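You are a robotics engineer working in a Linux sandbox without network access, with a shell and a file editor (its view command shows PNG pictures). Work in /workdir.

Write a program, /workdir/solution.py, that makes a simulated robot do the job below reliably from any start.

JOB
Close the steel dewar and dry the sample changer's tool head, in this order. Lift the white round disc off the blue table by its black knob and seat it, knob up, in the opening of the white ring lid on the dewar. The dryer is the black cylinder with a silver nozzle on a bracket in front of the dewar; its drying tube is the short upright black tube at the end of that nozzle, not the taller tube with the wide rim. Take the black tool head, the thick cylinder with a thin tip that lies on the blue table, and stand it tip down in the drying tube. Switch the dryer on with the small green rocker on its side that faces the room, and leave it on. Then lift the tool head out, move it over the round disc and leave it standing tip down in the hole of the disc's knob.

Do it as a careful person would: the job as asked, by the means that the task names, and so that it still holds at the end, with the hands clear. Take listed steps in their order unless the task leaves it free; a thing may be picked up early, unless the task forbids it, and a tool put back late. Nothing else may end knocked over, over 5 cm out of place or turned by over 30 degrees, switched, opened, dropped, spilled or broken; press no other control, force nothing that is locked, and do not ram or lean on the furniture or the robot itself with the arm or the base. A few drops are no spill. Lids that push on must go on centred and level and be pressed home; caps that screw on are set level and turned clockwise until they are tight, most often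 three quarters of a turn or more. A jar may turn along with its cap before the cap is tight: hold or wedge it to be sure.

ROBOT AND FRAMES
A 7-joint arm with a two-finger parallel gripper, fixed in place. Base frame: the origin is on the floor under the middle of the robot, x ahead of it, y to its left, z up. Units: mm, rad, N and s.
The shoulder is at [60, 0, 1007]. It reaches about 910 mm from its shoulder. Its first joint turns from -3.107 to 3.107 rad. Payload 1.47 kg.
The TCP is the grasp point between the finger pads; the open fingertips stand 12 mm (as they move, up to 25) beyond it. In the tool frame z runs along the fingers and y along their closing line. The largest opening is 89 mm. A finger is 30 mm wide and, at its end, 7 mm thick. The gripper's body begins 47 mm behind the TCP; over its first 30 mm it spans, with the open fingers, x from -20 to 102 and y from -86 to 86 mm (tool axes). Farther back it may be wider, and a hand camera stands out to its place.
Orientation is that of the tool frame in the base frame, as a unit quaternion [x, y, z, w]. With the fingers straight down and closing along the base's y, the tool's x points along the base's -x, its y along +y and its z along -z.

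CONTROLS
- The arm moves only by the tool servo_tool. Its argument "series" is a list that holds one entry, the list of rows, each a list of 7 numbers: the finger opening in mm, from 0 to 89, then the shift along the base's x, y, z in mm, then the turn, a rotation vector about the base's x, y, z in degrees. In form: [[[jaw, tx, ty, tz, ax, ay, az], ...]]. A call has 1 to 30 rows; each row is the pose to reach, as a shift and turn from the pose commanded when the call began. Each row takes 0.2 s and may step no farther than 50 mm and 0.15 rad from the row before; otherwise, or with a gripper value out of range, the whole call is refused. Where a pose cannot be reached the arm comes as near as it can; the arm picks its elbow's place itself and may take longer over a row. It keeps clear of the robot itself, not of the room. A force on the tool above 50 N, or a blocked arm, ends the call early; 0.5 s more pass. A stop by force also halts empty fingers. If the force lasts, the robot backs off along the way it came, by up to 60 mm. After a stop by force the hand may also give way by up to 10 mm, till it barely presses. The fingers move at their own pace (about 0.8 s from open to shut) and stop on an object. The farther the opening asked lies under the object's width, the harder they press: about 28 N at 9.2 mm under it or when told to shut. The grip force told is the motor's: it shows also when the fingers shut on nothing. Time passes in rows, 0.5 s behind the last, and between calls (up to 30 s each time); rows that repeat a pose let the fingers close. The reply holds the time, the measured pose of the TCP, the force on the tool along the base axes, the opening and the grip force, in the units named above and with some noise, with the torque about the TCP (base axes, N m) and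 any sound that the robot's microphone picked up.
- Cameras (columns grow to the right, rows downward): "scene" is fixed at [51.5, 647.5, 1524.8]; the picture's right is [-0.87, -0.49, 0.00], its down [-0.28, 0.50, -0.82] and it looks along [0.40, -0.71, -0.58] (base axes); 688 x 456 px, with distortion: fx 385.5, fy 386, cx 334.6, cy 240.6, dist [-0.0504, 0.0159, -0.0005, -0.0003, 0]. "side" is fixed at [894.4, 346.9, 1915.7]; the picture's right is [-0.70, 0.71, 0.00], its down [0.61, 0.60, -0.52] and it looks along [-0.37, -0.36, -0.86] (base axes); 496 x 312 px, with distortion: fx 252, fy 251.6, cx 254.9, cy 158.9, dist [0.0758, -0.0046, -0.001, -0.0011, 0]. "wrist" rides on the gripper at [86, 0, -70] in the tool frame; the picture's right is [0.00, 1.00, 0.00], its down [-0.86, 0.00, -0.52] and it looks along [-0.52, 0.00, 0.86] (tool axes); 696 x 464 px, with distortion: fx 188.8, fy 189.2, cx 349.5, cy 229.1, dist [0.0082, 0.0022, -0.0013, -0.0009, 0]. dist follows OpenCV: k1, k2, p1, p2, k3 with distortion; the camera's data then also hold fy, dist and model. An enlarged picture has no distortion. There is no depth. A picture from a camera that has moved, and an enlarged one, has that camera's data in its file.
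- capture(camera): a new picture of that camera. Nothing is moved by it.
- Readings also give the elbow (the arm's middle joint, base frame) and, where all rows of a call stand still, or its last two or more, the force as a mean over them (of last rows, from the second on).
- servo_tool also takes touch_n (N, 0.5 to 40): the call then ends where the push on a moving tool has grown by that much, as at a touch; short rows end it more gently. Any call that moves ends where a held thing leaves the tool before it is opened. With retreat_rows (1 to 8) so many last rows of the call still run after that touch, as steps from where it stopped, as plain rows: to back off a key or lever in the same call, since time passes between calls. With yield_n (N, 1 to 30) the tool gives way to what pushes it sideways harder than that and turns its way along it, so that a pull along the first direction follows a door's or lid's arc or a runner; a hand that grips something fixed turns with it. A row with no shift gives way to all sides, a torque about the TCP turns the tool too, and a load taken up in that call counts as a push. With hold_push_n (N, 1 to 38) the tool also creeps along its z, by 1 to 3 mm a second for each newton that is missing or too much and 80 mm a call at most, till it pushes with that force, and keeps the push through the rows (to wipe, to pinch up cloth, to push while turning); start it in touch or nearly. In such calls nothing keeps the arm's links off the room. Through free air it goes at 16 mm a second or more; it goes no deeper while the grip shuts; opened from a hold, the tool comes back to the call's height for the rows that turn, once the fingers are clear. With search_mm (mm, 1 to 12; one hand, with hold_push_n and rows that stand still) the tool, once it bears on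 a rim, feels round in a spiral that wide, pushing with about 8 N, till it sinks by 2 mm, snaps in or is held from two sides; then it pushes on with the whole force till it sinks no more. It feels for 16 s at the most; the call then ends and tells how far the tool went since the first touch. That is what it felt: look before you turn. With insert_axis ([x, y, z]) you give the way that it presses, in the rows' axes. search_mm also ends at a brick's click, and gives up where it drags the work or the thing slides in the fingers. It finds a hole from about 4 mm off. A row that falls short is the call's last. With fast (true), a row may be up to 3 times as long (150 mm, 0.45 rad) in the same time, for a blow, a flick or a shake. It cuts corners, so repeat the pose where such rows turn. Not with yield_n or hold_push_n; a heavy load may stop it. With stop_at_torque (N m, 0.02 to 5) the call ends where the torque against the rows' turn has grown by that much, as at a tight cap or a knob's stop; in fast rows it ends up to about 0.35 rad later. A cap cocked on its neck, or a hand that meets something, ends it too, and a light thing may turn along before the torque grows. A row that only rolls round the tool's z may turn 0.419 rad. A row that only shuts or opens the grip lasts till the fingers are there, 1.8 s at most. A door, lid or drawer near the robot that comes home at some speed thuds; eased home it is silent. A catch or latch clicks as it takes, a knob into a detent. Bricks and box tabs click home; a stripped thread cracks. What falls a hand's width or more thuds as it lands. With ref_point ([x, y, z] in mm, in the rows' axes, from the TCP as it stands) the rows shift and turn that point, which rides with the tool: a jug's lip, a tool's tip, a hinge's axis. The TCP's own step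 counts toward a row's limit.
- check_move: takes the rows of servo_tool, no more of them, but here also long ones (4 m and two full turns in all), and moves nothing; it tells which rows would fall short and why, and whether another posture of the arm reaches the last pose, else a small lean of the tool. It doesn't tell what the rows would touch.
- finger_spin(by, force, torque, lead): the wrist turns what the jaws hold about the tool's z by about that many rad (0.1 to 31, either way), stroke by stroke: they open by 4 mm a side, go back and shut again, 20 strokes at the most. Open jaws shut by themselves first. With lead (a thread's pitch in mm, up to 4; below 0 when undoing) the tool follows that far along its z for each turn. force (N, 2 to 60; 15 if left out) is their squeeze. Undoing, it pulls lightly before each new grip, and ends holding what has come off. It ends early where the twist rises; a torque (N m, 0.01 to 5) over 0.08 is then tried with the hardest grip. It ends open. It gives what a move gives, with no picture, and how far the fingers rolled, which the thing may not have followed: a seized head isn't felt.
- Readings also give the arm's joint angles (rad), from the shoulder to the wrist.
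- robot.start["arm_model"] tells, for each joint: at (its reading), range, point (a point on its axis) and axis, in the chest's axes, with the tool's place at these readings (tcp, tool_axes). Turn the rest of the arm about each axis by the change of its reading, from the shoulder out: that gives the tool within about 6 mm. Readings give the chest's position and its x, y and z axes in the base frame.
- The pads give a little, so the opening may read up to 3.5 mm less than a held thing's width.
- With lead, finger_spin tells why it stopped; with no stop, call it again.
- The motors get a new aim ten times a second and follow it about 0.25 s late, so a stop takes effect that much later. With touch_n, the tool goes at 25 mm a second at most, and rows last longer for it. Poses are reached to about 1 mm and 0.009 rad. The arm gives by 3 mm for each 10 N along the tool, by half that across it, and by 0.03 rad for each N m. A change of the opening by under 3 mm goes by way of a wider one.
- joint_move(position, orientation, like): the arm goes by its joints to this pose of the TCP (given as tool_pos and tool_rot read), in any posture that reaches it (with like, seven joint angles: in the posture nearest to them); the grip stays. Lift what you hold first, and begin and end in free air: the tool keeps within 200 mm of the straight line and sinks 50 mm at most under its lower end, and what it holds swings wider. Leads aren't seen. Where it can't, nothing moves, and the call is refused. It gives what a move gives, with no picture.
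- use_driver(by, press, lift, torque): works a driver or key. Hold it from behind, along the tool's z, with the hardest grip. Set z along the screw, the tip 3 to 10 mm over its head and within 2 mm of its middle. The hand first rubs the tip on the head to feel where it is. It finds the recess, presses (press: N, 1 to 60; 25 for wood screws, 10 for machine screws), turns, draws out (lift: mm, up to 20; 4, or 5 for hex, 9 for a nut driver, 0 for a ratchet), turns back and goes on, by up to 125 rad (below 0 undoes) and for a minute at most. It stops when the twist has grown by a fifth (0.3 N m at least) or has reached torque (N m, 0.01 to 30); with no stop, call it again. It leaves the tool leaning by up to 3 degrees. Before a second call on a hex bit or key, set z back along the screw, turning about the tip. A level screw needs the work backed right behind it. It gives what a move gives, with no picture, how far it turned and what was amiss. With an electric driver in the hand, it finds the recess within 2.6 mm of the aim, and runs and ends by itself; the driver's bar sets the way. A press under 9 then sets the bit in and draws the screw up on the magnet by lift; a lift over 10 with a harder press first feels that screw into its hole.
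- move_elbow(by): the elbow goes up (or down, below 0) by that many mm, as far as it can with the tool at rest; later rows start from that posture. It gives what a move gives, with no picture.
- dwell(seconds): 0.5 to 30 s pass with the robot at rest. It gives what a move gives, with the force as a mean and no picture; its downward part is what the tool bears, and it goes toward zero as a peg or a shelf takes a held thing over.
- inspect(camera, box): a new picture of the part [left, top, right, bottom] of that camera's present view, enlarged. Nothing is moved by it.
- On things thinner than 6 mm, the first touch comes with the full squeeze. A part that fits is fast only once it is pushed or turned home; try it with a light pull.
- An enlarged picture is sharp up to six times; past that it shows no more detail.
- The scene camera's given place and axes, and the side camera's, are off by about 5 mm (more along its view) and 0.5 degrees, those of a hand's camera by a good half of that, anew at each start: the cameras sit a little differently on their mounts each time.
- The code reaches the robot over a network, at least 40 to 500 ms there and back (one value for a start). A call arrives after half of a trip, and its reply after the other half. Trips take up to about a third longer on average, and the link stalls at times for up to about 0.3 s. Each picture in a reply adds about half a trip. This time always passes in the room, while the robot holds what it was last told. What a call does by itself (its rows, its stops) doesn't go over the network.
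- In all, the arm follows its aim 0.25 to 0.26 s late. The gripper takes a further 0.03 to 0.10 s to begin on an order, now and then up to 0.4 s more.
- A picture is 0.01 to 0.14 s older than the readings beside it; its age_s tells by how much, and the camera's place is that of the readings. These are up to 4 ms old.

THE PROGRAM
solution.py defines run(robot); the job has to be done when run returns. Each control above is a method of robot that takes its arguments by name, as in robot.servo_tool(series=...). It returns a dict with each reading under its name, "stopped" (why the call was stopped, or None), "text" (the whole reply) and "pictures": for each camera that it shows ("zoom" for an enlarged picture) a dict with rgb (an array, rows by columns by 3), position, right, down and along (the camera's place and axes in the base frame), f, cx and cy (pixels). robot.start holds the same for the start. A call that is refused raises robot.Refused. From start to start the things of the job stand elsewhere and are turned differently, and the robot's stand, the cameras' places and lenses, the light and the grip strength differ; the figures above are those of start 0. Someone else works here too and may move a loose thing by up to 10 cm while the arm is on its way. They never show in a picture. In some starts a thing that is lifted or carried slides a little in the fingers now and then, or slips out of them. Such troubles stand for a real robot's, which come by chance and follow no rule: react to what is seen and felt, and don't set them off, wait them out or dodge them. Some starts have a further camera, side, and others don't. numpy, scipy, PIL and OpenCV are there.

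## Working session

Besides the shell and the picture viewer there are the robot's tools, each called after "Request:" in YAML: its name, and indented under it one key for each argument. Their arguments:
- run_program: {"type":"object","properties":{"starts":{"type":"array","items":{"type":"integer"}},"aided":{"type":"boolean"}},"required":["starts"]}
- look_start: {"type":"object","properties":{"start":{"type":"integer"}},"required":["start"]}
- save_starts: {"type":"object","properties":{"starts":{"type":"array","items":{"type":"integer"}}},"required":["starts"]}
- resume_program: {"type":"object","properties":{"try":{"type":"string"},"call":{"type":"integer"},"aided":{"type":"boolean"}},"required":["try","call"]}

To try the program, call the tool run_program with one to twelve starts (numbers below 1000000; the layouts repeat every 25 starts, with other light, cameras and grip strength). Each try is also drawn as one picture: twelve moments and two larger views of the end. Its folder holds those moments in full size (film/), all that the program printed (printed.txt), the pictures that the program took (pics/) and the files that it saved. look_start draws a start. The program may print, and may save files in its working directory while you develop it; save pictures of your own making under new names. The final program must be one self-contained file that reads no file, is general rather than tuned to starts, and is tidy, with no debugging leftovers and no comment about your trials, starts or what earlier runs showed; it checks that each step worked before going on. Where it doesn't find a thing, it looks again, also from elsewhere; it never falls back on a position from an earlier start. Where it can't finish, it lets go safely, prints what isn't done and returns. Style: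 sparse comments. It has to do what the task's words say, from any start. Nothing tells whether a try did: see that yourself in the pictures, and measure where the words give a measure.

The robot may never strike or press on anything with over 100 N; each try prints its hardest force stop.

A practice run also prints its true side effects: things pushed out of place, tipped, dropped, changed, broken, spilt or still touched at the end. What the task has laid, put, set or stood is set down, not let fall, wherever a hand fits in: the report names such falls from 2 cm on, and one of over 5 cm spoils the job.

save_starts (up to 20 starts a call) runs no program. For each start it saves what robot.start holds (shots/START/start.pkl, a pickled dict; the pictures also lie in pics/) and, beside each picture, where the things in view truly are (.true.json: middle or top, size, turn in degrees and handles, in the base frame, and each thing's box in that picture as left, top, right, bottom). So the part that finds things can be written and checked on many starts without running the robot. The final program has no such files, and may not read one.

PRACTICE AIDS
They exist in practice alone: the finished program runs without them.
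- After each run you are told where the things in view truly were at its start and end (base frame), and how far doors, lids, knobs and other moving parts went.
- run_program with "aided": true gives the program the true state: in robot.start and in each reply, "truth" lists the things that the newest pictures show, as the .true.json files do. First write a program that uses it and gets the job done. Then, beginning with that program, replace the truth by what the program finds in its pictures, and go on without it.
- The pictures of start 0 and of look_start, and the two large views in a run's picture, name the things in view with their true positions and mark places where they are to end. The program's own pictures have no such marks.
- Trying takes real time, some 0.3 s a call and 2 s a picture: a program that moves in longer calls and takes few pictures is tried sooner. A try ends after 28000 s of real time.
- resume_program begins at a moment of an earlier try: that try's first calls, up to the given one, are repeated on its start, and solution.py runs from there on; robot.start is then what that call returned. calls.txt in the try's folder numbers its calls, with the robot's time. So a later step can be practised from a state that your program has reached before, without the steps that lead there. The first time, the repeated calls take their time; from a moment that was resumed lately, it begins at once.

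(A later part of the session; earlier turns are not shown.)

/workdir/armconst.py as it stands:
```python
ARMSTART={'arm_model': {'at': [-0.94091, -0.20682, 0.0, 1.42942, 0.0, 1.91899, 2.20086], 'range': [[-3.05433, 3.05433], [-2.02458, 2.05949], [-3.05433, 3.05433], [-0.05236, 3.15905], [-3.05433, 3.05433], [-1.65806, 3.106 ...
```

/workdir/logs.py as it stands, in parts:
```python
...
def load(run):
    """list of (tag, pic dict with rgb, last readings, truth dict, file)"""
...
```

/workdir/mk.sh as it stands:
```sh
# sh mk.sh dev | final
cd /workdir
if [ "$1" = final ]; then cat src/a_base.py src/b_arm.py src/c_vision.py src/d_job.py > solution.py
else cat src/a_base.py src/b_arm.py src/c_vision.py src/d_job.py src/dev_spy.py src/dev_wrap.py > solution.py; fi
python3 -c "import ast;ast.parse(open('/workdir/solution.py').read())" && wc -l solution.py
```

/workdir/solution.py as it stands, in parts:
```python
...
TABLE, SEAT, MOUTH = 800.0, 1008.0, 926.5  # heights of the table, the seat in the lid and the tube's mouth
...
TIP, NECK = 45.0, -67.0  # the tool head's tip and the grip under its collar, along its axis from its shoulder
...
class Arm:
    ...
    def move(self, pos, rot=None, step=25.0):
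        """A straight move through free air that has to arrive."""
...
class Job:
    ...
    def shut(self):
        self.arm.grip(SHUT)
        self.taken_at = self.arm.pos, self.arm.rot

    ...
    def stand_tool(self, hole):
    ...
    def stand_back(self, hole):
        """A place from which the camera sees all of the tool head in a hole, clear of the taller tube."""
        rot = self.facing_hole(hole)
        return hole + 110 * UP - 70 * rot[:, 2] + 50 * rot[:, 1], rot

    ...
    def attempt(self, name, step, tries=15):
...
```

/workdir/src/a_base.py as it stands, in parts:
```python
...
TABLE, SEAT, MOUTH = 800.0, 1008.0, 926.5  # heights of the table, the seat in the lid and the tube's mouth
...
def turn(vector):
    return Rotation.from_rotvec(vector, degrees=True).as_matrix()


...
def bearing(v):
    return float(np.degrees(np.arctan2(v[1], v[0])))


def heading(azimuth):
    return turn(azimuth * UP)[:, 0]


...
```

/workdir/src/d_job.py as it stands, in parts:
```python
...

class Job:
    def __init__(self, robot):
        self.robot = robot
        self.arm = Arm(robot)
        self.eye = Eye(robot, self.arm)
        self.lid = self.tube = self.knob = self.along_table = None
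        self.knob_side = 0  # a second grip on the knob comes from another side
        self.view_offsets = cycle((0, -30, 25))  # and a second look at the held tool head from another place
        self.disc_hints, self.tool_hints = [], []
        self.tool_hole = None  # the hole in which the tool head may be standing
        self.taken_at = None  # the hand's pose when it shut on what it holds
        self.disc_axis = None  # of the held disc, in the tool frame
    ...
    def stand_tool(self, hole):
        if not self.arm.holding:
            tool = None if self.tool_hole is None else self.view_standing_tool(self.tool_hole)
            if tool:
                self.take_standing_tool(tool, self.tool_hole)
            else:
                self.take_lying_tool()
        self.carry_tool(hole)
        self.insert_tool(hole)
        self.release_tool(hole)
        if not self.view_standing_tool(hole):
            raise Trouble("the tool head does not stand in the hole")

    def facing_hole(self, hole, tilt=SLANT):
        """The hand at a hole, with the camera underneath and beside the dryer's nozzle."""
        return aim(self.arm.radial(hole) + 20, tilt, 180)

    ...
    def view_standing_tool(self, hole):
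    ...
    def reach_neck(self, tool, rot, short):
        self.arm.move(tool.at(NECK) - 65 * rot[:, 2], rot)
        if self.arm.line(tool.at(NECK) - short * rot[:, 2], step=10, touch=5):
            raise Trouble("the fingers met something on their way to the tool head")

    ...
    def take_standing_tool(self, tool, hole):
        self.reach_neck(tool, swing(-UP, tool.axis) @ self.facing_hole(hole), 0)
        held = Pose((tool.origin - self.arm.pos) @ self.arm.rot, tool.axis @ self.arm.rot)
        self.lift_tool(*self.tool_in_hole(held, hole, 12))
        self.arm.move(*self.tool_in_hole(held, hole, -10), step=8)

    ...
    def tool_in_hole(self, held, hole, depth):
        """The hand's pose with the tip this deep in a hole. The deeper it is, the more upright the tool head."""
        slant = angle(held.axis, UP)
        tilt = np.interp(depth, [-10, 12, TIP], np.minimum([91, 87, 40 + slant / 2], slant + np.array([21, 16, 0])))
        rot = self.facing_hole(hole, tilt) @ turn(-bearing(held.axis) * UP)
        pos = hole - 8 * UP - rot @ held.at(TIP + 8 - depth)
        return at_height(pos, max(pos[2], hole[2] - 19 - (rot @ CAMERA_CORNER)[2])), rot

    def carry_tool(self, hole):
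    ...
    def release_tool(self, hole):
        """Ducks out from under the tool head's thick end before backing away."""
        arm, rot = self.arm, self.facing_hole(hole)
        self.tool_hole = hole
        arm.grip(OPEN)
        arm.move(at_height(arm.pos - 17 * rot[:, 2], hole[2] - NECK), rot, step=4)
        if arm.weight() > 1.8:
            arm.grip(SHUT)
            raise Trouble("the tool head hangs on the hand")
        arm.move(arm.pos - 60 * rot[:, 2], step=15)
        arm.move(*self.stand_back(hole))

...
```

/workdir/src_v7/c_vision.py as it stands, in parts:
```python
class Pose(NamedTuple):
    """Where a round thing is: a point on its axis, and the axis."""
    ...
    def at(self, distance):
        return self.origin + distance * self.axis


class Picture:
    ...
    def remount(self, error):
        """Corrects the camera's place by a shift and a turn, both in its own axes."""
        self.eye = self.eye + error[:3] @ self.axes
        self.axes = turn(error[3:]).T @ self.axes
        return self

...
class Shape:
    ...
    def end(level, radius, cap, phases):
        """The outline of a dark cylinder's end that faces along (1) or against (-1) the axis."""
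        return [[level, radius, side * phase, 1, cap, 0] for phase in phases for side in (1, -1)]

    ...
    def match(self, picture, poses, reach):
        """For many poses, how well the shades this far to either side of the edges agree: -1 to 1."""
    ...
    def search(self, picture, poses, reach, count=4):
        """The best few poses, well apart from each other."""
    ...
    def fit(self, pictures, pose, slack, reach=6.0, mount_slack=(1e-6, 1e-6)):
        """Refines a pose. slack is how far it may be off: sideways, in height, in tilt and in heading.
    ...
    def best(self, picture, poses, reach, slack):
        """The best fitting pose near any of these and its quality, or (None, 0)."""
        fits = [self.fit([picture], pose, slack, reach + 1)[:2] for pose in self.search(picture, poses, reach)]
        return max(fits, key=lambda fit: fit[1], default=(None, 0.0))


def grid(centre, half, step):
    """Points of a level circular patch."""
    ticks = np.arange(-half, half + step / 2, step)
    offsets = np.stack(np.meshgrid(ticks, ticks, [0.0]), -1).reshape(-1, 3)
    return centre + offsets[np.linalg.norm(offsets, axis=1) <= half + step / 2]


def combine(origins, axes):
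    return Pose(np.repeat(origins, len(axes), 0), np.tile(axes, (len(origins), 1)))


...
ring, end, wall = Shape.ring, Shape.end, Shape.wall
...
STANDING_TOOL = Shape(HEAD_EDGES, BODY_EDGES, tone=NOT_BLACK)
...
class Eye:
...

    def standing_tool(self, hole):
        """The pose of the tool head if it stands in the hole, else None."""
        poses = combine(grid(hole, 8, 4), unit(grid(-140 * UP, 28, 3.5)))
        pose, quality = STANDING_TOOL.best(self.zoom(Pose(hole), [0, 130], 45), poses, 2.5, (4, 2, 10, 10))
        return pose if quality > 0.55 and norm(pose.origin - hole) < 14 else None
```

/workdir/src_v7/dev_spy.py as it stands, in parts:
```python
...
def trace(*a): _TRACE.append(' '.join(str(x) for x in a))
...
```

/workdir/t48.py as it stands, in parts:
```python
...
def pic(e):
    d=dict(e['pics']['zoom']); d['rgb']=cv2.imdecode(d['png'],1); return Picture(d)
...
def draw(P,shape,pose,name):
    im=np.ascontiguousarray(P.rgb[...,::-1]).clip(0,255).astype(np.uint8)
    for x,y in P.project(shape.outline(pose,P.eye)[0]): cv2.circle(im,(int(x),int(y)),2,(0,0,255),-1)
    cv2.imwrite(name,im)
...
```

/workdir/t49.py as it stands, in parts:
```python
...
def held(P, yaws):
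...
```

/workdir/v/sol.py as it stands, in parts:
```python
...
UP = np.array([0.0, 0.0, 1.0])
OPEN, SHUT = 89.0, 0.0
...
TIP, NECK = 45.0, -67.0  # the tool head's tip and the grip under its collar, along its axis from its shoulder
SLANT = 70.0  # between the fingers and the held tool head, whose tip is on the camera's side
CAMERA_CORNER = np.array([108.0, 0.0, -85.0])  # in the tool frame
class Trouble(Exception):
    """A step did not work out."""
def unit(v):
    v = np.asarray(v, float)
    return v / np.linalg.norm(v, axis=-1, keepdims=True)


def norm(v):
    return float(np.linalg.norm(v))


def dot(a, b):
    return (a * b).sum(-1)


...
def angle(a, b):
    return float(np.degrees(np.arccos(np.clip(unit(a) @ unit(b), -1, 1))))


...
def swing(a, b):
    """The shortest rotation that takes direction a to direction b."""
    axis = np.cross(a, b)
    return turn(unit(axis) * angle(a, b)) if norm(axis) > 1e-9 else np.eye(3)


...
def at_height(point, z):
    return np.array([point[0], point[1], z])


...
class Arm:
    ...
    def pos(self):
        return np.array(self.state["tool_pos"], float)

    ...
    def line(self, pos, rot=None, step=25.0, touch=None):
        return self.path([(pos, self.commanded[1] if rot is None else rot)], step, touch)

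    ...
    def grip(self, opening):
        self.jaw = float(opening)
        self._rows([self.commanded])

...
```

```bash
cd /workdir && python3 - <<'E'
import re
L=open('runs/063_start63/trace.txt').read().splitlines()
a=[i for i,l in enumerate(L) if l.startswith('>> take_lying_tool')][0]
b=[i for i,l in enumerate(L) if l.startswith('>> release_tool')][0]
for l in L[a:b]:
    if 'BEST held' in l: continue
    l=re.sub(r'\| round disc .*?\|','|',l).replace('stopped in row','STOP').replace('the force on the tool changed by as much as was asked; the commanded po','touch').replace(', ',' ')
    print(l[:190])
E
```

```text
>> take_lying_tool
>> locate
#69 joint t=133 p=[634.3 56.9 1134.3] F=[-0.9 -0.7 -0.1] o=88.2 q=[0.07 -0.08 0.02 1.88 0.0 0.78 -0.0]  
#70 joint t=135 p=[577.7 328.3 1114.6] F=[-0.6 0.2 0.2] o=88.2 q=[0.3 0.02 0.26 1.85 -0.01 0.66 0.01]  
#71 capture locate | tool head [602.0 422.0 825.0] t83 y-90.0
#72 inspect measure-head | tool head [602.0 422.0 825.0] t83 y-90.0
      BEST measure q=0.80 [642.4 446.7 815.7] tilt 83.0 az 32
#73 joint t=145 p=[541.3 379.5 1160.2] F=[-0.9 0.0 0.5] o=88.2 q=[0.66 0.37 0.02 1.07 -0.04 1.48 0.13]  
#74 servo t=147 p=[564.0 397.7 932.0] F=[-0.1 -0.1 0.4] o=88.2 q=[0.65 0.45 0.03 1.61 -0.06 0.86 0.16]  
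#75 inspect measure-head | tool head [602.0 422.0 825.0] t83 y-90.0
      BEST measure q=0.80 [642.1 446.6 815.5] tilt 82.9 az 32
#76 servo t=149 p=[572.1 403.3 886.6] F=[-0.6 -0.7 0.5] o=88.2 q=[0.65 0.53 0.03 1.62 -0.06 0.77 0.16]  
#77 servo t=152 p=[585.1 410.7 829.9] F=[0.6 0.6 -0.4] o=88.2 q=[0.65 0.66 0.03 1.58 -0.07 0.68 0.17]  
#78 inspect measure-head | tool head [602.0 422.0 825.0] t83 y-90.0
      BEST measure q=0.78 [642.0 447.0 815.3] tilt 82.8 az 32
#79 servo t=154 p=[584.9 410.6 829.9] F=[0.6 0.0 0.1] o=29.4 q=[0.65 0.66 0.03 1.58 -0.07 0.68 0.17]  
#80 servo t=154 p=[585.6 410.3 835.7] F=[0.1 0.2 -3.9] o=29.4 q=[0.64 0.65 0.03 1.58 -0.07 0.68 0.17]  
#81 dwell t=156 p=[586.1 410.5 837.6] F=[0.5 0.4 -3.8] o=29.4 q=[0.64 0.65 0.03 1.58 -0.07 0.69 0.17]  
>> roll_tool
#82 servo t=158 p=[643.4 397.6 845.9] F=[-0.2 -1.2 -3.6] o=29.4 q=[0.46 0.75 0.13 1.42 0.18 0.71 0.15]  
#83 dwell t=159 p=[643.5 397.2 846.3] F=[-0.1 -0.3 -3.6] o=29.4 q=[0.46 0.75 0.13 1.42 0.18 0.71 0.15]  
#84 inspect held_tool | tool head [662.0 405.0 841.0] t83 y170.0
#85 joint t=164 p=[643.3 396.2 854.5] F=[1.0 -0.5 -3.7] o=29.4 q=[0.38 0.71 0.11 1.55 1.02 0.68 -0.26]  
#86 servo t=166 p=[643.0 397.1 872.4] F=[0.0 0.6 -0.5] o=0.0 q=[-0.01 0.83 0.47 1.72 1.92 0.91 -0.69] STOP 9: the held thing left the tool; the commanded pose is now the measured one 
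!! stand_tool after call 86: the tool head did not come upright
>> recover
#87 dwell t=168 p=[643.4 397.2 873.1] F=[0.4 -0.5 1.1] o=0.0 q=[-0.01 0.83 0.47 1.72 1.92 0.91 -0.69]  
#88 servo t=170 p=[628.7 351.1 910.7] F=[0.0 -0.2 0.2] o=0.0 q=[-0.11 0.66 0.47 1.88 1.89 0.97 -0.64]  
#89 servo t=171 p=[628.8 351.2 910.9] F=[0.0 0.0 -0.1] o=88.8 q=[-0.11 0.66 0.47 1.88 1.88 0.97 -0.64]  
>> stand_tool
>> take_lying_tool
>> locate
#90 servo t=175 p=[630.4 351.7 1161.4] F=[-0.9 0.2 -0.4] o=88.8 q=[-0.14 0.23 0.51 1.79 1.72 0.89 -0.04]  
#91 joint t=178 p=[566.3 388.4 1115.5] F=[0.8 -0.9 -0.6] o=88.8 q=[0.6 0.11 0.06 1.74 -0.01 0.68 0.01]  
#92 capture locate | tool head [684.0 512.0 820.0] t83 y-100.0
#93 inspect measure-head | tool head [684.0 512.0 820.0] t83 y-100.0
      BEST measure q=0.84 [729.6 497.6 815.7] tilt 83.1 az -12
#94 joint t=193 p=[534.5 422.7 1160.4] F=[-0.9 0.1 -1.3] o=88.8 q=[0.8 0.34 -0.0 1.17 -0.22 1.31 1.06]  
#95 servo t=196 p=[625.1 501.6 925.6] F=[0.8 0.0 -0.3] o=88.8 q=[0.78 0.84 -0.02 1.04 -0.24 0.94 1.12]  
#96 inspect measure-head | tool head [684.0 512.0 820.0] t83 y-100.0
      BEST measure q=0.80 [729.5 497.9 816.1] tilt 83.0 az -12
#97 servo t=198 p=[639.1 507.9 884.2] F=[-0.1 0.0 0.1] o=88.8 q=[0.78 0.96 -0.02 0.96 -0.24 0.9 1.12]  
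#98 servo t=201 p=[661.8 512.5 830.8] F=[-0.1 0.7 -0.4] o=88.8 q=[0.76 1.15 -0.02 0.77 -0.22 0.9 1.1]  
#99 inspect measure-head | tool head [684.0 512.0 820.0] t83 y-100.0
      BEST measure q=0.69 [729.5 498.4 815.8] tilt 82.9 az -12
#100 servo t=203 p=[661.8 511.8 831.5] F=[-1.1 -1.6 2.8] o=29.7 q=[0.76 1.14 -0.02 0.77 -0.22 0.9 1.1]  
#101 servo t=204 p=[661.4 512.7 837.8] F=[-0.3 0.0 -4.3] o=29.7 q=[0.76 1.14 -0.02 0.76 -0.22 0.92 1.09]  
#102 dwell t=205 p=[662.0 513.2 838.7] F=[0.1 0.0 -3.5] o=29.7 q=[0.76 1.14 -0.02 0.76 -0.22 0.92 1.09]  
>> roll_tool
#103 servo t=208 p=[644.1 398.2 862.6] F=[-0.4 -0.8 7.1] o=15.5 q=[0.12 0.73 0.52 1.6 0.0 0.46 0.2]  
#104 joint t=210 p=[645.2 397.1 863.7] F=[0.0 -1.8 8.8] o=0.0 q=[0.47 0.66 0.09 1.57 0.52 0.54 -0.13]  
#105 servo t=210 p=[645.1 397.1 863.7] F=[0.6 -1.1 14.2] o=0.0 q=[0.47 0.66 0.09 1.57 0.52 0.53 -0.13]  
!! stand_tool after call 105: the arm fell short of a pose
>> recover
#106 dwell t=212 p=[645.1 397.1 863.7] F=[0.4 -1.2 15.1] o=0.0 q=[0.47 0.66 0.09 1.57 0.52 0.53 -0.13]  
#107 servo t=213 p=[639.8 393.6 863.8] F=[0.1 -0.4 -0.1] o=0.0 q=[0.47 0.65 0.09 1.59 0.52 0.54 -0.13] STOP 3: the held thing left the tool; the commanded pose is now the measured one 
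#108 servo t=215 p=[639.4 393.7 863.6] F=[-0.9 -1.2 -0.3] o=88.8 q=[0.47 0.65 0.09 1.59 0.52 0.54 -0.13]  
>> stand_tool
>> take_lying_tool
>> locate
#109 servo t=219 p=[613.8 374.8 1160.7] F=[-0.3 -0.2 0.0] o=88.8 q=[0.47 0.39 0.03 1.14 0.34 1.21 0.18]  
#110 joint t=221 p=[652.8 441.0 1115.7] F=[1.3 -0.3 1.6] o=88.8 q=[0.64 0.5 -0.0 1.2 0.0 0.84 -0.0]  
#111 capture locate | tool head [665.0 418.0 823.0] t83 y-72.0
#112 inspect measure-head | tool head [665.0 418.0 823.0] t83 y-72.0
      BEST measure q=0.84 [709.5 433.4 816.2] tilt 83.0 az 23
#113 joint t=230 p=[552.1 345.8 1160.0] F=[-0.2 0.9 0.1] o=88.8 q=[0.67 0.31 -0.05 1.15 -0.04 1.46 0.22]  
#114 servo t=233 p=[624.9 398.8 930.7] F=[-0.5 -0.5 0.4] o=88.8 q=[0.65 0.64 -0.03 1.32 -0.04 0.96 0.24]  
#115 inspect measure-head | tool head [665.0 418.0 823.0] t83 y-72.0
      BEST measure q=0.88 [709.5 433.6 815.9] tilt 82.9 az 23
#116 servo t=234 p=[633.9 402.0 887.2] F=[0.2 0.6 -1.2] o=88.8 q=[0.64 0.71 -0.03 1.32 -0.04 0.89 0.24]  
#117 servo t=237 p=[645.8 407.3 830.1] F=[-0.9 -0.2 -0.3] o=88.8 q=[0.64 0.83 -0.02 1.28 -0.04 0.8 0.24]  
#118 inspect measure-head | tool head [665.0 418.0 823.0] t83 y-72.0
      BEST measure q=0.83 [709.5 434.0 815.9] tilt 82.8 az 23
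#119 servo t=239 p=[645.8 407.0 830.5] F=[-0.7 -0.5 -0.3] o=29.2 q=[0.64 0.83 -0.02 1.29 -0.04 0.8 0.24]  
#120 servo t=240 p=[644.7 407.6 835.3] F=[-0.7 -1.1 -5.1] o=29.2 q=[0.64 0.82 -0.02 1.29 -0.04 0.81 0.24]  
#121 dwell t=242 p=[645.0 407.7 838.1] F=[1.4 -0.2 -3.9] o=29.2 q=[0.64 0.82 -0.02 1.29 -0.04 0.81 0.24]  
>> roll_tool
#122 servo t=243 p=[643.1 397.4 844.6] F=[-0.1 0.1 -4.0] o=29.2 q=[0.46 0.74 0.12 1.43 0.18 0.69 0.14]  
#123 dwell t=245 p=[643.1 397.4 844.6] F=[-0.3 0.3 -4.4] o=29.2 q=[0.46 0.74 0.12 1.43 0.18 0.69 0.14]  
#124 inspect held_tool | tool head [662.0 409.0 838.0] t83 y-78.0
#125 joint t=248 p=[643.2 397.5 854.2] F=[-0.4 0.1 -4.0] o=29.2 q=[0.38 0.72 0.12 1.54 1.02 0.68 -0.26]  
#126 servo t=251 p=[643.3 396.6 878.5] F=[0.4 0.0 0.6] o=0.1 q=[-0.06 0.86 0.52 1.75 2.02 0.97 -0.71] STOP 10: the held thing left the tool; the commanded pose is now the measured on 
!! stand_tool after call 126: the tool head did not come upright
>> recover
#127 dwell t=252 p=[642.9 396.4 877.3] F=[0.0 -0.3 0.0] o=0.1 q=[-0.06 0.86 0.52 1.75 2.02 0.97 -0.71]  
#128 servo t=254 p=[624.8 349.2 909.1] F=[0.5 0.1 1.0] o=0.1 q=[-0.17 0.7 0.52 1.93 1.99 1.03 -0.67]  
#129 servo t=256 p=[624.8 349.3 909.0] F=[0.0 0.2 0.0] o=88.7 q=[-0.17 0.7 0.52 1.93 1.99 1.03 -0.67]  
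>> stand_tool
>> take_lying_tool
>> locate
#130 servo t=260 p=[624.4 348.4 1159.8] F=[-0.4 -0.3 0.0] o=88.7 q=[-0.22 0.2 0.59 1.88 1.9 0.9 -0.1]  
#131 joint t=264 p=[630.4 379.9 1115.2] F=[0.0 -0.1 0.8] o=88.7 q=[0.56 0.28 0.04 1.52 -0.02 0.74 0.01]  
#132 capture locate | tool head [697.0 503.0 819.0] t83 y-110.0
#133 inspect measure-head | tool head [697.0 503.0 819.0] t83 y-110.0
      BEST measure q=0.72 [740.9 479.4 814.9] tilt 83.0 az -25
#134 joint t=276 p=[566.0 438.4 1159.9] F=[0.7 0.9 0.6] o=88.7 q=[0.8 0.44 -0.0 1.04 -0.26 1.29 1.28]  
#135 servo t=280 p=[635.7 496.4 922.7] F=[0.7 -0.9 0.6] o=88.7 q=[0.78 0.82 -0.03 1.1 -0.29 0.85 1.38]  
#136 inspect measure-head | tool head [697.0 503.0 819.0] t83 y-110.0
      BEST measure q=0.76 [738.4 480.4 815.7] tilt 82.9 az -24
#137 servo t=281 p=[651.7 501.3 883.2] F=[-0.1 0.0 0.7] o=88.7 q=[0.77 0.94 -0.04 1.02 -0.28 0.82 1.37]  
#138 servo t=284 p=[674.1 507.4 829.4] F=[0.4 -0.8 0.7] o=88.7 q=[0.76 1.13 -0.04 0.83 -0.27 0.82 1.35] STOP 6: touchs 
!! stand_tool after call 138: the fingers met something on their way to the tool head
>> recover
#139 dwell t=286 p=[674.9 508.0 830.1] F=[0.1 -0.1 0.4] o=88.7 q=[0.76 1.14 -0.04 0.81 -0.27 0.82 1.35]  
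#140 servo t=287 p=[674.9 508.0 830.0] F=[-0.8 -0.1 0.6] o=88.7 q=[0.76 1.14 -0.04 0.81 -0.27 0.82 1.35]  
#141 servo t=289 p=[654.5 503.7 909.9] F=[0.4 -0.7 -0.9] o=88.7 q=[0.78 0.94 -0.04 0.94 -0.26 0.89 1.35]  
#142 servo t=290 p=[654.6 503.8 910.2] F=[-0.2 -0.2 0.0] o=88.7 q=[0.78 0.94 -0.04 0.94 -0.26 0.89 1.35]  
>> stand_tool
>> take_lying_tool
>> locate
#143 servo t=296 p=[563.3 425.3 1160.4] F=[-0.3 -0.6 1.2] o=88.7 q=[0.8 0.39 -0.02 1.13 -0.24 1.25 1.27]  
#144 joint t=298 p=[662.2 424.3 1114.7] F=[-0.5 0.1 -0.1] o=88.7 q=[0.61 0.48 0.01 1.22 -0.0 0.83 0.0]  
#145 capture locate | tool head [697.0 503.0 819.0] t83 y-110.0
#146 inspect measure-head | tool head [697.0 503.0 819.0] t83 y-110.0
      BEST measure q=0.76 [738.4 480.4 816.1] tilt 83.1 az -25
#147 joint t=313 p=[563.6 439.7 1160.2] F=[-0.6 -0.1 0.2] o=88.7 q=[0.81 0.44 -0.02 1.04 -0.24 1.29 1.28]  
#148 servo t=316 p=[630.2 498.7 925.4] F=[-0.7 -0.1 -0.1] o=88.7 q=[0.8 0.81 -0.04 1.12 -0.28 0.85 1.38]  
#149 inspect measure-head | tool head [697.0 503.0 819.0] t83 y-110.0
      BEST measure q=0.76 [738.3 480.4 815.5] tilt 83.0 az -24
#150 servo t=317 p=[650.0 501.5 883.8] F=[0.4 0.6 0.7] o=88.7 q=[0.78 0.93 -0.04 1.03 -0.27 0.82 1.37]  
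#151 servo t=320 p=[674.6 507.0 830.1] F=[-0.3 0.7 -1.0] o=88.7 q=[0.76 1.13 -0.04 0.82 -0.25 0.82 1.35]  
#152 inspect measure-head | tool head [697.0 503.0 819.0] t83 y-110.0
      BEST measure q=0.67 [738.3 480.7 816.2] tilt 82.9 az -24
#153 servo t=322 p=[673.9 506.8 832.9] F=[-2.6 -2.7 5.5] o=30.1 q=[0.76 1.13 -0.05 0.81 -0.25 0.83 1.35]  
#154 servo t=323 p=[673.8 507.1 834.4] F=[-0.9 -0.4 -3.5] o=30.1 q=[0.76 1.13 -0.05 0.81 -0.25 0.84 1.35]  
#155 dwell t=325 p=[674.3 506.9 836.9] F=[-0.6 -0.3 -3.2] o=30.1 q=[0.76 1.13 -0.05 0.81 -0.25 0.84 1.35]  
>> roll_tool
#156 servo t=328 p=[642.1 397.0 860.0] F=[0.5 -0.3 -4.1] o=30.1 q=[-0.01 0.79 0.67 1.61 -0.05 0.45 0.2]  
#157 dwell t=329 p=[642.3 397.5 860.4] F=[0.0 0.0 -4.6] o=30.1 q=[-0.01 0.79 0.68 1.61 -0.05 0.45 0.2]  
#158 inspect held_tool | tool head [659.0 414.0 848.0] t82 y-65.0
#159 joint t=334 p=[643.5 397.1 853.8] F=[0.1 -0.4 -4.2] o=30.1 q=[0.36 0.71 0.11 1.6 1.33 0.7 -0.53]  
#160 servo t=339 p=[642.4 396.9 973.1] F=[-0.5 -0.3 -4.1] o=30.1 q=[-0.12 0.62 0.66 1.92 2.47 0.88 0.1]  
>> carry_tool
#161 servo t=340 p=[641.9 396.8 1012.9] F=[0.2 -0.1 -3.5] o=30.1 q=[-0.13 0.53 0.69 1.92 2.48 0.83 0.17]  
#162 joint t=343 p=[642.0 397.3 1199.7] F=[-0.2 0.7 -4.2] o=30.1 q=[0.48 0.18 0.04 1.75 2.33 0.62 0.74]  
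#163 joint t=346 p=[735.7 -162.5 1200.7] F=[0.5 0.0 -4.1] o=30.1 q=[-0.32 0.15 0.0 1.79 2.34 0.62 0.74]  
#164 joint t=348 p=[383.7 -602.4 1200.1] F=[-0.8 0.7 -4.3] o=30.1 q=[-1.16 0.12 -0.01 1.84 2.35 0.64 0.72]  
#165 joint t=350 p=[385.3 -603.0 1093.1] F=[0.4 0.7 -3.5] o=30.1 q=[-1.16 0.23 -0.04 1.98 2.5 0.85 0.51]  
>> insert_tool
#166 dwell t=352 p=[385.4 -602.9 1092.9] F=[-0.3 -1.0 -3.8] o=30.1 q=[-1.16 0.23 -0.04 1.98 2.5 0.85 0.51]  
#167 inspect held_tool | tool head [401.0 -621.0 1080.0] t33 y88.0
#168 servo t=358 p=[345.7 -567.6 1041.0] F=[0.2 0.1 -3.3] o=30.1 q=[-1.16 0.12 -0.06 2.13 2.34 0.71 0.6]  
#169 dwell t=360 p=[345.7 -567.5 1041.1] F=[0.6 -0.8 -4.6] o=30.1 q=[-1.16 0.12 -0.06 2.13 2.34 0.71 0.6]  
#170 inspect still_holds | tool head [359.0 -583.0 1024.0] t20 y91.0
      STILL q=0.98
#171 servo t=361 p=[359.1 -577.8 1024.0] F=[-0.5 -0.1 -3.5] o=30.1 q=[-1.14 0.18 -0.05 2.05 2.28 0.6 0.67]  
#172 dwell t=362 p=[358.6 -577.7 1023.0] F=[0.1 -0.5 -4.1] o=30.1 q=[-1.14 0.18 -0.05 2.05 2.28 0.6 0.66]  
#173 inspect still_holds | tool head [370.0 -592.0 1004.0] t15 y92.0
      STILL q=0.72
#174 servo t=366 p=[378.1 -595.9 998.2] F=[2.3 -4.2 -2.2] o=30.1 q=[-1.09 0.29 -0.01 1.88 1.89 0.35 1.06] STOP 15: touch 
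```

```bash
cd /workdir && python3 - <<'E'
p='src/d_job.py'; s=open(p).read()
def rep(a,b):
    global s
    assert s.count(a)==1,a
    s=s.replace(a,b)
rep('''        if not self.view_standing_tool(hole):
            raise Trouble("the tool head does not stand in the hole")
''','''        tool = self.view_standing_tool(hole)
        if not tool or angle(tool.axis, -UP) > 7:
            raise Trouble("the tool head does not stand upright in the hole")
''')
rep('''        self.reach_neck(tool, swing(-UP, tool.axis) @ self.facing_hole(hole), 0)
''','''        tilt = min(SLANT, 6 + angle(tool.axis, self.facing_hole(hole)[:, 2]))  # keeps the camera off the lid
        self.reach_neck(tool, swing(-UP, tool.axis) @ self.facing_hole(hole, tilt), 0)
''')
rep('''        pos = hole - 8 * UP - rot @ held.at(TIP + 8 - depth)
        return at_height(pos, max(pos[2], hole[2] - 19 - (rot @ CAMERA_CORNER)[2])), rot
''','''        return camera_clear(hole - 8 * UP - rot @ held.at(TIP + 8 - depth), rot, hole), rot
''')
rep('''        """Ducks out from under the tool head's thick end before backing away."""
        arm, rot = self.arm, self.facing_hole(hole)
        self.tool_hole = hole
        arm.grip(OPEN)
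''','''        """The loosened fingers sink clear of the collar before they open, then duck out from under the thick end."""
        arm, rot = self.arm, self.facing_hole(hole)
        self.tool_hole = hole
        arm.grip(35)
        arm.line(camera_clear(arm.pos - 6 * UP, arm.rot, hole), step=2, touch=8)
        arm.grip(OPEN)
''')
rep('''

class Job:
''','''

def camera_clear(pos, rot, hole):
    """The position, raised as far as it takes for the camera to stay above what surrounds the hole."""
    return at_height(pos, max(pos[2], hole[2] - 19 - (rot @ CAMERA_CORNER)[2]))


class Job:
''')
open(p,'w').write(s)
p='src/c_vision.py'; s=open(p).read()
rep("unit(grid(-140 * UP, 28, 3.5))","unit(grid(-140 * UP, 42, 3.5))")
open(p,'w').write(s)
E
sh mk.sh final; cp solution.py v/sol.py; cat t52.py | head -40; cat pick.py
```

```text
989 solution.py
from t48 import *
import time
from multiprocessing import Pool
class E(Eye):
    def __init__(s,P): s.P=P
    def hand_view(s): return s.P
def work(c):
    run,k,P,c,o,rot,t=c
    s='%s %d o=%.1f true %s'%(run,k,o,None if c is None else c.round(0))
    t0=time.process_time()
    try:
        p=E(P).held_tool(); q=HELD_TOOL.fit([P],p,(0.3,)*4,1.5)[1]
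        s+=' | q=%.2f'%q+' %s sl %.0f yaw %.0f'%(p.at(-47.2).round(0),angle(p.axis,UP),bearing(p.axis))+' %.1fs'%(time.process_time()-t0)
    except Trouble as e: s+=str(e)
    return s
if __name__=='__main__':
    cv2.setNumThreads(1)
    C=[c for pat in sys.argv[1:] for c in cases(pat)]
    with Pool(2) as p:
        for s in p.imap(work,C): print(s)
# pick.py RUN N... : the pictures of these traced calls as v/pN.png
import sys,pickle,cv2
L=pickle.load(open('runs/'+sys.argv[1]+'/log.pkl','rb'))
T=[l for l in open('runs/'+sys.argv[1]+'/trace.txt') if l.startswith('#') and 'REFUSED' not in l]
idx={int(l[1:].split()[0]):i+1 for i,l in enumerate(T)}
for n in sys.argv[2:]:
    e=L[idx[int(n)]]
    for k,p in e['pics'].items(): cv2.imwrite('v/p%s.png'%n,cv2.imdecode(p['png'],1)[...,::-1])
```

```bash
cd /workdir && cat t48.py | head -40; python3 pick.py 063_start73 151
```

```text
import sys,glob,pickle,re; sys.path.insert(0,'v')
from sol import *
def pic(e):
    d=dict(e['pics']['zoom']); d['rgb']=cv2.imdecode(d['png'],1); return Picture(d)
def cases(pattern, tags=('held_tool',)):
    for run in sorted(glob.glob('runs/'+pattern+'*')):
        try: L=pickle.load(open(run+'/log.pkl','rb')); T=open(run+'/trace.txt').read()
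        except FileNotFoundError: continue
        m=re.search(r'CAL \[.*?\] (\[.*?\])',T)
        if not m: continue
        err=np.array(eval(m.group(1)))
        for k,e in enumerate(L):
            if e['tag'] in tags and e['call']=='inspect':
                P=pic(e).remount(err); pos=np.array(e['last']['tool_pos']); rot=Rotation.from_quat(e['last']['tool_rot']).as_matrix()
                t={t['name']:t for t in e['out'].get('truth',[])}.get('tool head')
                P.eye,P.axes=(P.eye-pos)@rot,P.axes@rot
                yield run[5:],k,P,(None if t is None else (np.array(t['centre'])-pos)@rot),e['last']['opening'],rot,t
def draw(P,shape,pose,name):
    im=np.ascontiguousarray(P.rgb[...,::-1]).clip(0,255).astype(np.uint8)
    for x,y in P.project(shape.outline(pose,P.eye)[0]): cv2.circle(im,(int(x),int(y)),2,(0,0,255),-1)
    cv2.imwrite(name,im)
if __name__=='__main__':
    n=0
    for run,k,P,c,o,rot,t in cases('055_start27'):
        fits=[]
        for deepest in (-40, -22, -4, 14):
            slant, level, side, depth = np.mgrid[40:104:3, -24:10:4, -4:5:4, deepest:deepest + 18:3].reshape(4, -1)
            axes = np.c_[np.sin(np.radians(slant)), 0 * slant, np.cos(np.radians(slant))]
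            poses = Pose(np.c_[0 * side, side, depth] - (NECK + level)[:, None] * axes, axes)
            fits.append(HELD_TOOL.best(P, poses, 2.5, (20, 20, 10, 10)))
        p,q=max(fits,key=lambda f:f[1])
        print(run,k,c.round(1),o,q,p.origin.round(1),p.axis.round(2),p.at(-48.5).round(1),P.middle,P.focal,P.eye.round(1))
        draw(P,HELD_TOOL,p,'v/o%d.png'%n); n+=1
```

View /workdir/v/p151.png

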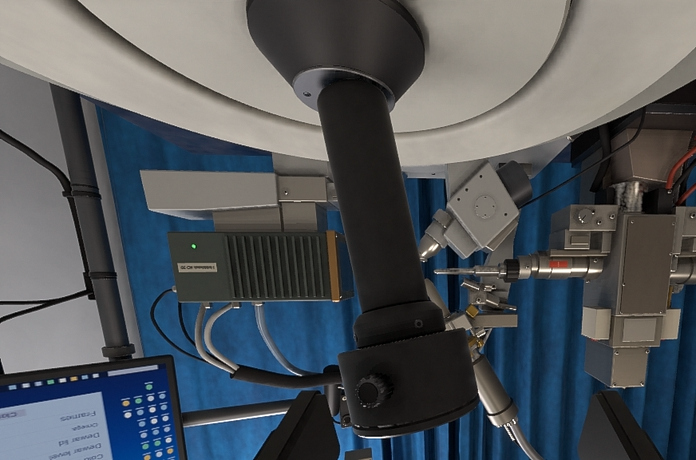

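```bash
cd /workdir && cat > t60.py <<'E'
from t48 import *
import time
from multiprocessing import Pool
def scases(pattern):
    for run in sorted(glob.glob('runs/'+pattern+'*')):
        try: L=pickle.load(open(run+'/log.pkl','rb')); T=open(run+'/trace.txt').read()
        except FileNotFoundError: continue
        m=re.search(r'CAL \[.*?\] (\[.*?\])',T)
        if not m: continue
        err=np.array(eval(m.group(1))); tr={}
        for k,e in enumerate(L):
            tr.update({t['name']:t for t in e['out'].get('truth',[])})
            if e['tag']=='standing_tool' and e['call']=='inspect':
                t=tr['tool head']
                hole=at_height(tr['round disc']['centre'],1039.) if t['centre'][2]>1040 else at_height(tr['drying tube']['top'],MOUTH)
                yield run[5:],k,pic(e).remount(err),hole,t
class E(Eye):
    def __init__(s,P): s.P=P
    def zoom(s,*a): return s.P
def work(c):
    run,k,P,hole,t=c
    t0=time.process_time(); p=E(P).standing_tool(hole); dt=time.process_time()-t0
    s='%s %d true t%d z%d'%(run,k,t['tilt'],t['centre'][2])
    if not p: return s+' NONE'
    q=STANDING_TOOL.fit([P],p,(0.3,)*4,1.5)[1]
    if t['tilt']>5: draw(P,STANDING_TOOL,p,'v/s_%s_%d.png'%(run,k))
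    return s+' est %.1f az %.0f q %.2f off %s %.1fs'%(angle(p.axis,-UP),bearing(-p.axis),q,(p.origin-hole).round(1),dt)
if __name__=='__main__':
    cv2.setNumThreads(1)
    C=[c for pat in sys.argv[1:] for c in scases(pat)]
    with Pool(2) as p:
        for s in p.imap(work,C): print(s)
E
python3 t60.py 050 055 058 062 063 > v/t60.txt; wc -l v/t60.txt; awk '{ if ($4!="t0" || $7>2.5 || $6=="NONE" || $11<0.68) print }' v/t60.txt
```

```text
122 v/t60.txt
050_start15 83 true t0 z975 est 3.2 az 173 q 0.84 off [-1.6  0.6 -0.1] 1.0s
050_start15 104 true t0 z975 est 2.6 az 175 q 0.88 off [-1.8  0.5  0. ] 0.9s
050_start3 180 true t0 z1086 est 0.5 az 2 q 0.67 off [-1.2 -1.2  0.8] 0.6s
055_start25 84 true t0 z975 est 2.6 az 128 q 0.78 off [ 1.9 -1.2  1.1] 0.8s
055_start33 108 true t8 z976 est 7.3 az -41 q 0.89 off [-1.2  1.5  0.6] 0.7s
055_start33 128 true t8 z976 est 8.4 az -47 q 0.84 off [-1.8  4.2  0.6] 0.8s
058_start52 89 true t8 z976 est 6.6 az 4 q 0.95 off [-0.4 -0.6  1.2] 0.9s
058_start52 110 true t8 z976 est 6.0 az 5 q 0.95 off [ 0.6 -0.5  0.8] 0.8s
058_start53 134 true t0 z1086 est 2.8 az 37 q 0.78 off [-2.5 -1.5  1.4] 0.8s
062_start78 134 true t0 z1086 est 2.3 az -144 q 0.61 off [ 2.4  2.2 -0.2] 0.8s
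062_start94 232 true t0 z1086 est 4.7 az 155 q 0.73 off [ 3.9 -1.9 -0.5] 0.7s
063_start71 86 true t0 z975 est 2.8 az -57 q 0.81 off [-4.2  5.6  0.5] 0.7s
063_start73 151 true t15 z1088 est 10.3 az 93 q 0.55 off [-9.6  2.7 -1.2] 0.7s
```

View /workdir/v/s_063_start73_151.png

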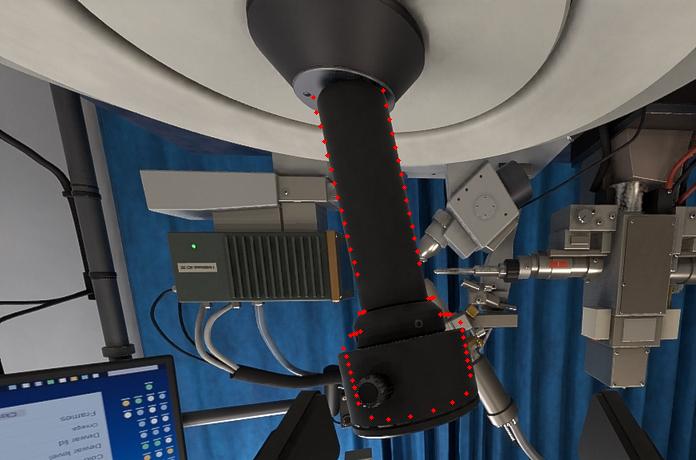

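```bash
cd /workdir && cat > t61.py <<'E'
from t60 import *
for run,k,P,hole,t in scases('063_start73'):
    if t['tilt']<5: continue
    print(t,hole)
    up=unit(turn(145*UP)@turn([0,15,0])@UP)
    for az in (130,145,160):
        up=unit(turn(az*UP)@turn([0,15,0])@UP)
        p0=Pose(hole+7*heading(az)+3*UP,-up)
        p,q,_=STANDING_TOOL.fit([P],p0,(4,2,10,10),3.5)
        print(az,'match %.2f %.2f'%(STANDING_TOOL.match(P,Pose(p0.origin[None],p0.axis[None]),2.5)[0],STANDING_TOOL.match(P,Pose(p.origin[None],p.axis[None]),2.5)[0]),'q %.2f'%q,(p.origin-hole).round(1),angle(p.axis,-UP),bearing(-p.axis))
    draw(P,STANDING_TOOL,p,'v/s1.png')
    poses=combine(grid(hole, 8, 4), unit(grid(-140 * UP, 42, 3.5)))
    for p in STANDING_TOOL.search(P,poses,2.5,8):
        f,q,_=STANDING_TOOL.fit([P],p,(4,2,10,10),3.5)
        print('%.2f'%STANDING_TOOL.match(P,Pose(p.origin[None],p.axis[None]),2.5)[0],(p.origin-hole).round(1),'%.1f %.0f'%(angle(p.axis,-UP),bearing(-p.axis)),'->',(f.origin-hole).round(1),'%.1f %.0f q %.2f'%(angle(f.axis,-UP),bearing(-f.axis),q))
E
python3 t61.py
```

```text
{'name': 'tool head', 'centre': [664.0, -156.0, 1088.0], 'size': [66.0, 57.0, 185.0], 'yaw': 19.0, 'tilt': 15, 'foot_top_z': [989.0, 1188.0]} [ 680. -167. 1039.]
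130 match 0.54 0.63 q 0.39 [-8.5  2.7  2.6] 14.395807948328871 118.98014170924105
145 match 0.59 0.83 q 0.84 [-4.6  3.4  4.2] 14.067954504535791 131.08375207897362
160 match 0.12 0.32 q 0.34 [-5.8  5.   1.7] 19.198224480682057 165.38426568963988
0.83 [-4.  0.  0.] 11.4 97 -> [-5.1  1.7 -0.7] 12.0 109 q 0.47
0.80 [-8.  0.  0.] 12.1 69 -> [-9.6  2.7 -1.2] 10.3 93 q 0.58
0.80 [4. 0. 0.] 12.6 117 -> [-0.6  1.2 -0.3] 12.9 116 q 0.45
0.79 [-4.  4.  0.] 11.0 40 -> [-9.9  3.2 -1.6] 10.0 60 q 0.45
0.76 [8. 0. 0.] 10.8 67 -> [ 7.2  2.6 -0.9] 9.9 96 q 0.47
0.76 [-8.  0.  0.] 14.0 53 -> [-7.1  3.   1.9] 14.4 45 q 0.45
0.75 [-8.  4.  0.] 8.6 81 -> [-5.   2.6 -1. ] 13.7 130 q 0.64
0.75 [0. 0. 0.] 10.8 67 -> [-5.4  2.2 -1.8] 9.3 77 q 0.38
```

```bash
cd /workdir && python3 - <<'E'
p='src/c_vision.py'; s=open(p).read()
a=s[s.index("    def standing_tool(self, hole):"):]
b='''    def standing_tool(self, hole):
        """The pose of the tool head if it stands or leans in the hole, else None."""
        places, axes = combine(grid(hole, 6, 3), unit(grid(-140 * UP, 42, 3.5)))
        lean = -at_height(axes.T, 0 * axes[:, 2]).T
        poses = Pose(places + 20 * lean + 14.5 * np.sqrt(dot(lean, lean))[:, None] * UP, axes)
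        pose, quality = STANDING_TOOL.best(self.zoom(Pose(hole), [0, 130], 45), poses, 2.5, (4, 2, 10, 10))
        return pose if quality > 0.55 and norm(pose.origin - hole) < 14 else None
'''
b=b.replace("lean = -at_height(axes.T, 0 * axes[:, 2]).T","lean = axes * [-1, -1, 0]")
s=s.replace(a,b)
open(p,'w').write(s)
E
sh mk.sh final; cp solution.py v/sol.py; python3 t60.py 050 055 058 062 063 > v/t60.txt; wc -l v/t60.txt; awk '{ if ($4!="t0" || $7>2.5 || $6=="NONE" || $11<0.68) print }' v/t60.txt
```

```text
991 solution.py
122 v/t60.txt
050_start15 83 true t0 z975 est 4.0 az 172 q 0.84 off [0.1 0.2 0.1] 0.8s
050_start15 104 true t0 z975 est 2.9 az 174 q 0.88 off [-1.   0.3  0. ] 0.7s
055_start33 108 true t8 z976 est 7.1 az -41 q 0.89 off [-1.1  1.2  0.6] 0.6s
055_start33 128 true t8 z976 est 8.9 az -48 q 0.83 off [-2.2  5.3  0.7] 0.8s
058_start52 89 true t8 z976 est 7.0 az 3 q 0.94 off [-1.3 -0.3  1.3] 0.8s
058_start52 110 true t8 z976 est 6.3 az 4 q 0.95 off [-0.  -0.3  0.9] 0.7s
058_start53 134 true t0 z1086 est 2.9 az 37 q 0.80 off [-2.5 -1.5  1.5] 0.8s
062_start78 134 true t0 z1086 est 3.1 az 39 q 0.73 off [-2.8 -1.7  1.5] 0.7s
063_start57 133 true t0 z1086 est 1.3 az 15 q 0.64 off [-2.1 -0.3  0.9] 0.6s
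063_start73 151 true t15 z1088 est 14.5 az 132 q 0.81 off [-3.5  3.2  4.5] 0.8s
```

```bash
cd /workdir && grep CAL runs/063_start51/trace.txt runs/063_start55/trace.txt; tail -2 runs/063_start51/calls.txt runs/063_start55/calls.txt; cat > src/exp29.py <<'E'

def _run(robot):
    o = robot.dwell(seconds=0.5); c = robot.capture(camera='wrist')
    robot.start = {**robot.start, **o, 'pictures': c['pictures']}
    job = Job(robot); arm = job.arm; T = robot.truth
    job.eye.error = np.array(ERR)
    robot.capture(camera='scene')
    hole = job.knob = job.tool_hole = at_height(T['round disc']['centre'], 1039.); job.lid = at_height(hole, SEAT); job.along_table = 90
    def state(tag):
        robot.capture(camera='scene'); t = T['tool head']
        print(tag, (np.array(t['centre']) - hole).round(0), 't', t['tilt'], 'disc', T['round disc']['centre'])
    for az in AZ:
        tool = job.view_standing_tool(hole)
        if not tool: print('lost'); return
        rot = job.facing_hole(hole, 60 if 90 < az < 270 else 70)
        job.reach_neck(tool, rot, 0); job.shut()
        d = heading(bearing(rot[:, 2]) + az); R = turn(14 * np.cross(UP, d)); pivot = hole - 20 * UP
        arm.line(arm.pos + 4 * UP, step=2)
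        arm.line(pivot + R @ (tool.at(NECK) - pivot) + 5 * UP, R @ rot, step=3, touch=10)
        arm.grip(35); arm.line(arm.pos - 4 * UP, step=2, touch=5); arm.grip(OPEN)
        arm.line(at_height(arm.pos - 17 * rot[:, 2], 1104), step=4); arm.line(arm.pos - 60 * rot[:, 2], step=15); arm.move(*job.stand_back(hole))
        state('leaned %d' % az)
        tool = job.view_standing_tool(hole)
        print('   seen', tool and round(angle(tool.axis, -UP), 1))
        job.attempt('stand', lambda: job.stand_tool(hole), 4)
        state('   after')
E
sh mk.sh dev; cat armconst.py src/exp29.py >> solution.py; echo "ERR = $(grep CAL runs/063_start51/trace.txt | sed 's/.*\] \(\[[^]]*\]\) \[.*/\1/'); AZ = (180, 90, 0, 270, 135)" >> solution.py; tail -1 solution.py
```

```text
runs/063_start51/trace.txt:      CAL [678.9, -168.1, 1008.0] [2.8, -0.54, -7.12, -0.32, 0.02, -0.32] [679.0, -168.0, 1008.0]
runs/063_start55/trace.txt:      CAL [527.8, 361.4, 1008.0] [0.55, 0.45, 2.55, -0.25, 0.01, -0.1] [528.0, 362.0, 1008.0]
1064 solution.py
ERR = [2.8, -0.54, -7.12, -0.32, 0.02, -0.32]; AZ = (180, 90, 0, 270, 135)tail: option used in invalid context -- 2
```

Request:
resume_program:
  try: "063_start51"
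  call: 130
  aided: true

```text
start 51: the program ran to its end; ended at 703 s after 250 calls; force stops 0; side effects: none; picture: runs/065_start51/film.png
truly, at the start (base frame, mm): round disc middle [693.0, 152.0, 815.0], turned -105.0 degrees; ring lid seat top [679.0, -168.0, 1008.0], turned -90.0 degrees; tool head middle [652.0, 472.0, 825.0], turned -90.0 degrees; drying tube top [435.0, -554.0, 882.0], turned -90.0 degrees; disc port top [693.0, 152.0, 786.0], turned -105.0 degrees
truly, at the end (base frame, mm): round disc middle [678.0, -168.0, 1023.0], turned 166.0 degrees; ring lid seat top [679.0, -168.0, 1008.0], turned -90.0 degrees; tool head middle [672.0, -170.0, 1086.0], turned 16.0 degrees; drying tube top [435.0, -554.0, 882.0], turned -90.0 degrees; disc port top [678.0, -168.0, 994.0], turned 166.0 degrees; ring lid middle [679.0, -168.0, 1005.0], turned -90.0 degrees; blue sample puck middle [715.0, -234.0, 862.0], turned -90.0 degrees; cream cable tag middle [668.0, -4.0, 834.0], turned to -0.0 degrees (shut -70.0, open 70.0); yellow cable tag middle [681.0, 2.0, 825.0], turned to 0.0 degrees (shut -70.0, open 70.0); small spot lamp middle [898.0, 34.0, 943.0], turned -90.0 degrees; spot lamp lead middle [849.0, 59.0, 883.0]
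truly, parts that move: cream cable tag turns from -70 (shut) to 70 (open) degrees: -0 at the start, -0 to -0 on the way, -0 at the end; yellow cable tag turns from -70 (shut) to 70 (open) degrees: 0 at the start, 0 to 0 on the way, 0 at the end; right mirror knob turns from -150 (shut) to 150 (open) degrees: 40 at the start, 40 to 40 on the way, 40 at the end; goniometer turntable turns from -16 (shut) to 16 (open) degrees: 0 at the start, 0 to 0 on the way, 0 at the end; red stop button slides from 0 (shut) to 5 (open) mm: 0 at the start, 0 to 0 on the way, 0 at the end; left mirror knob turns from -150 (shut) to 150 (open) degrees: 0 at the start, 0 to 0 on the way, 0 at the end; scan button slides from 0 (shut) to 3 (open) mm: -0 at the start, -0 to -0 on the way, -0 at the end
leaned 180 [-17.   8.  49.] t 14 disc [678.0, -168.0, 1023.0]
   seen 13.9
   after [-6. -2. 47.] t 0 disc [678.0, -168.0, 1023.0]
leaned 90 [-8. 15. 50.] t 14 disc [678.0, -168.0, 1023.0]
   seen 14.6
   after [-6. -1. 47.] t 0 disc [678.0, -168.0, 1023.0]
leaned 0 [11.  1. 51.] t 14 disc [678.0, -168.0, 1023.0]
   seen 12.3
   after [-5. -2. 47.] t 0 disc [679.0, -168.0, 1023.0]
leaned 270 [ -4. -17.  49.] t 14 disc [679.0, -168.0, 1023.0]
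   seen 13.6
Trying to stand: the tool head's tip missed the hole.
Trying to stand: the tool head's tip missed the hole.
   after [-5. -1. 47.] t 0 disc [679.0, -168.0, 1023.0]
leaned 135 [-17.  10.  49.] t 15 disc [679.0, -167.0, 1023.0]
   seen 14.8
   after [-7. -2. 47.] t 0 disc [678.0, -168.0, 1023.0]
```

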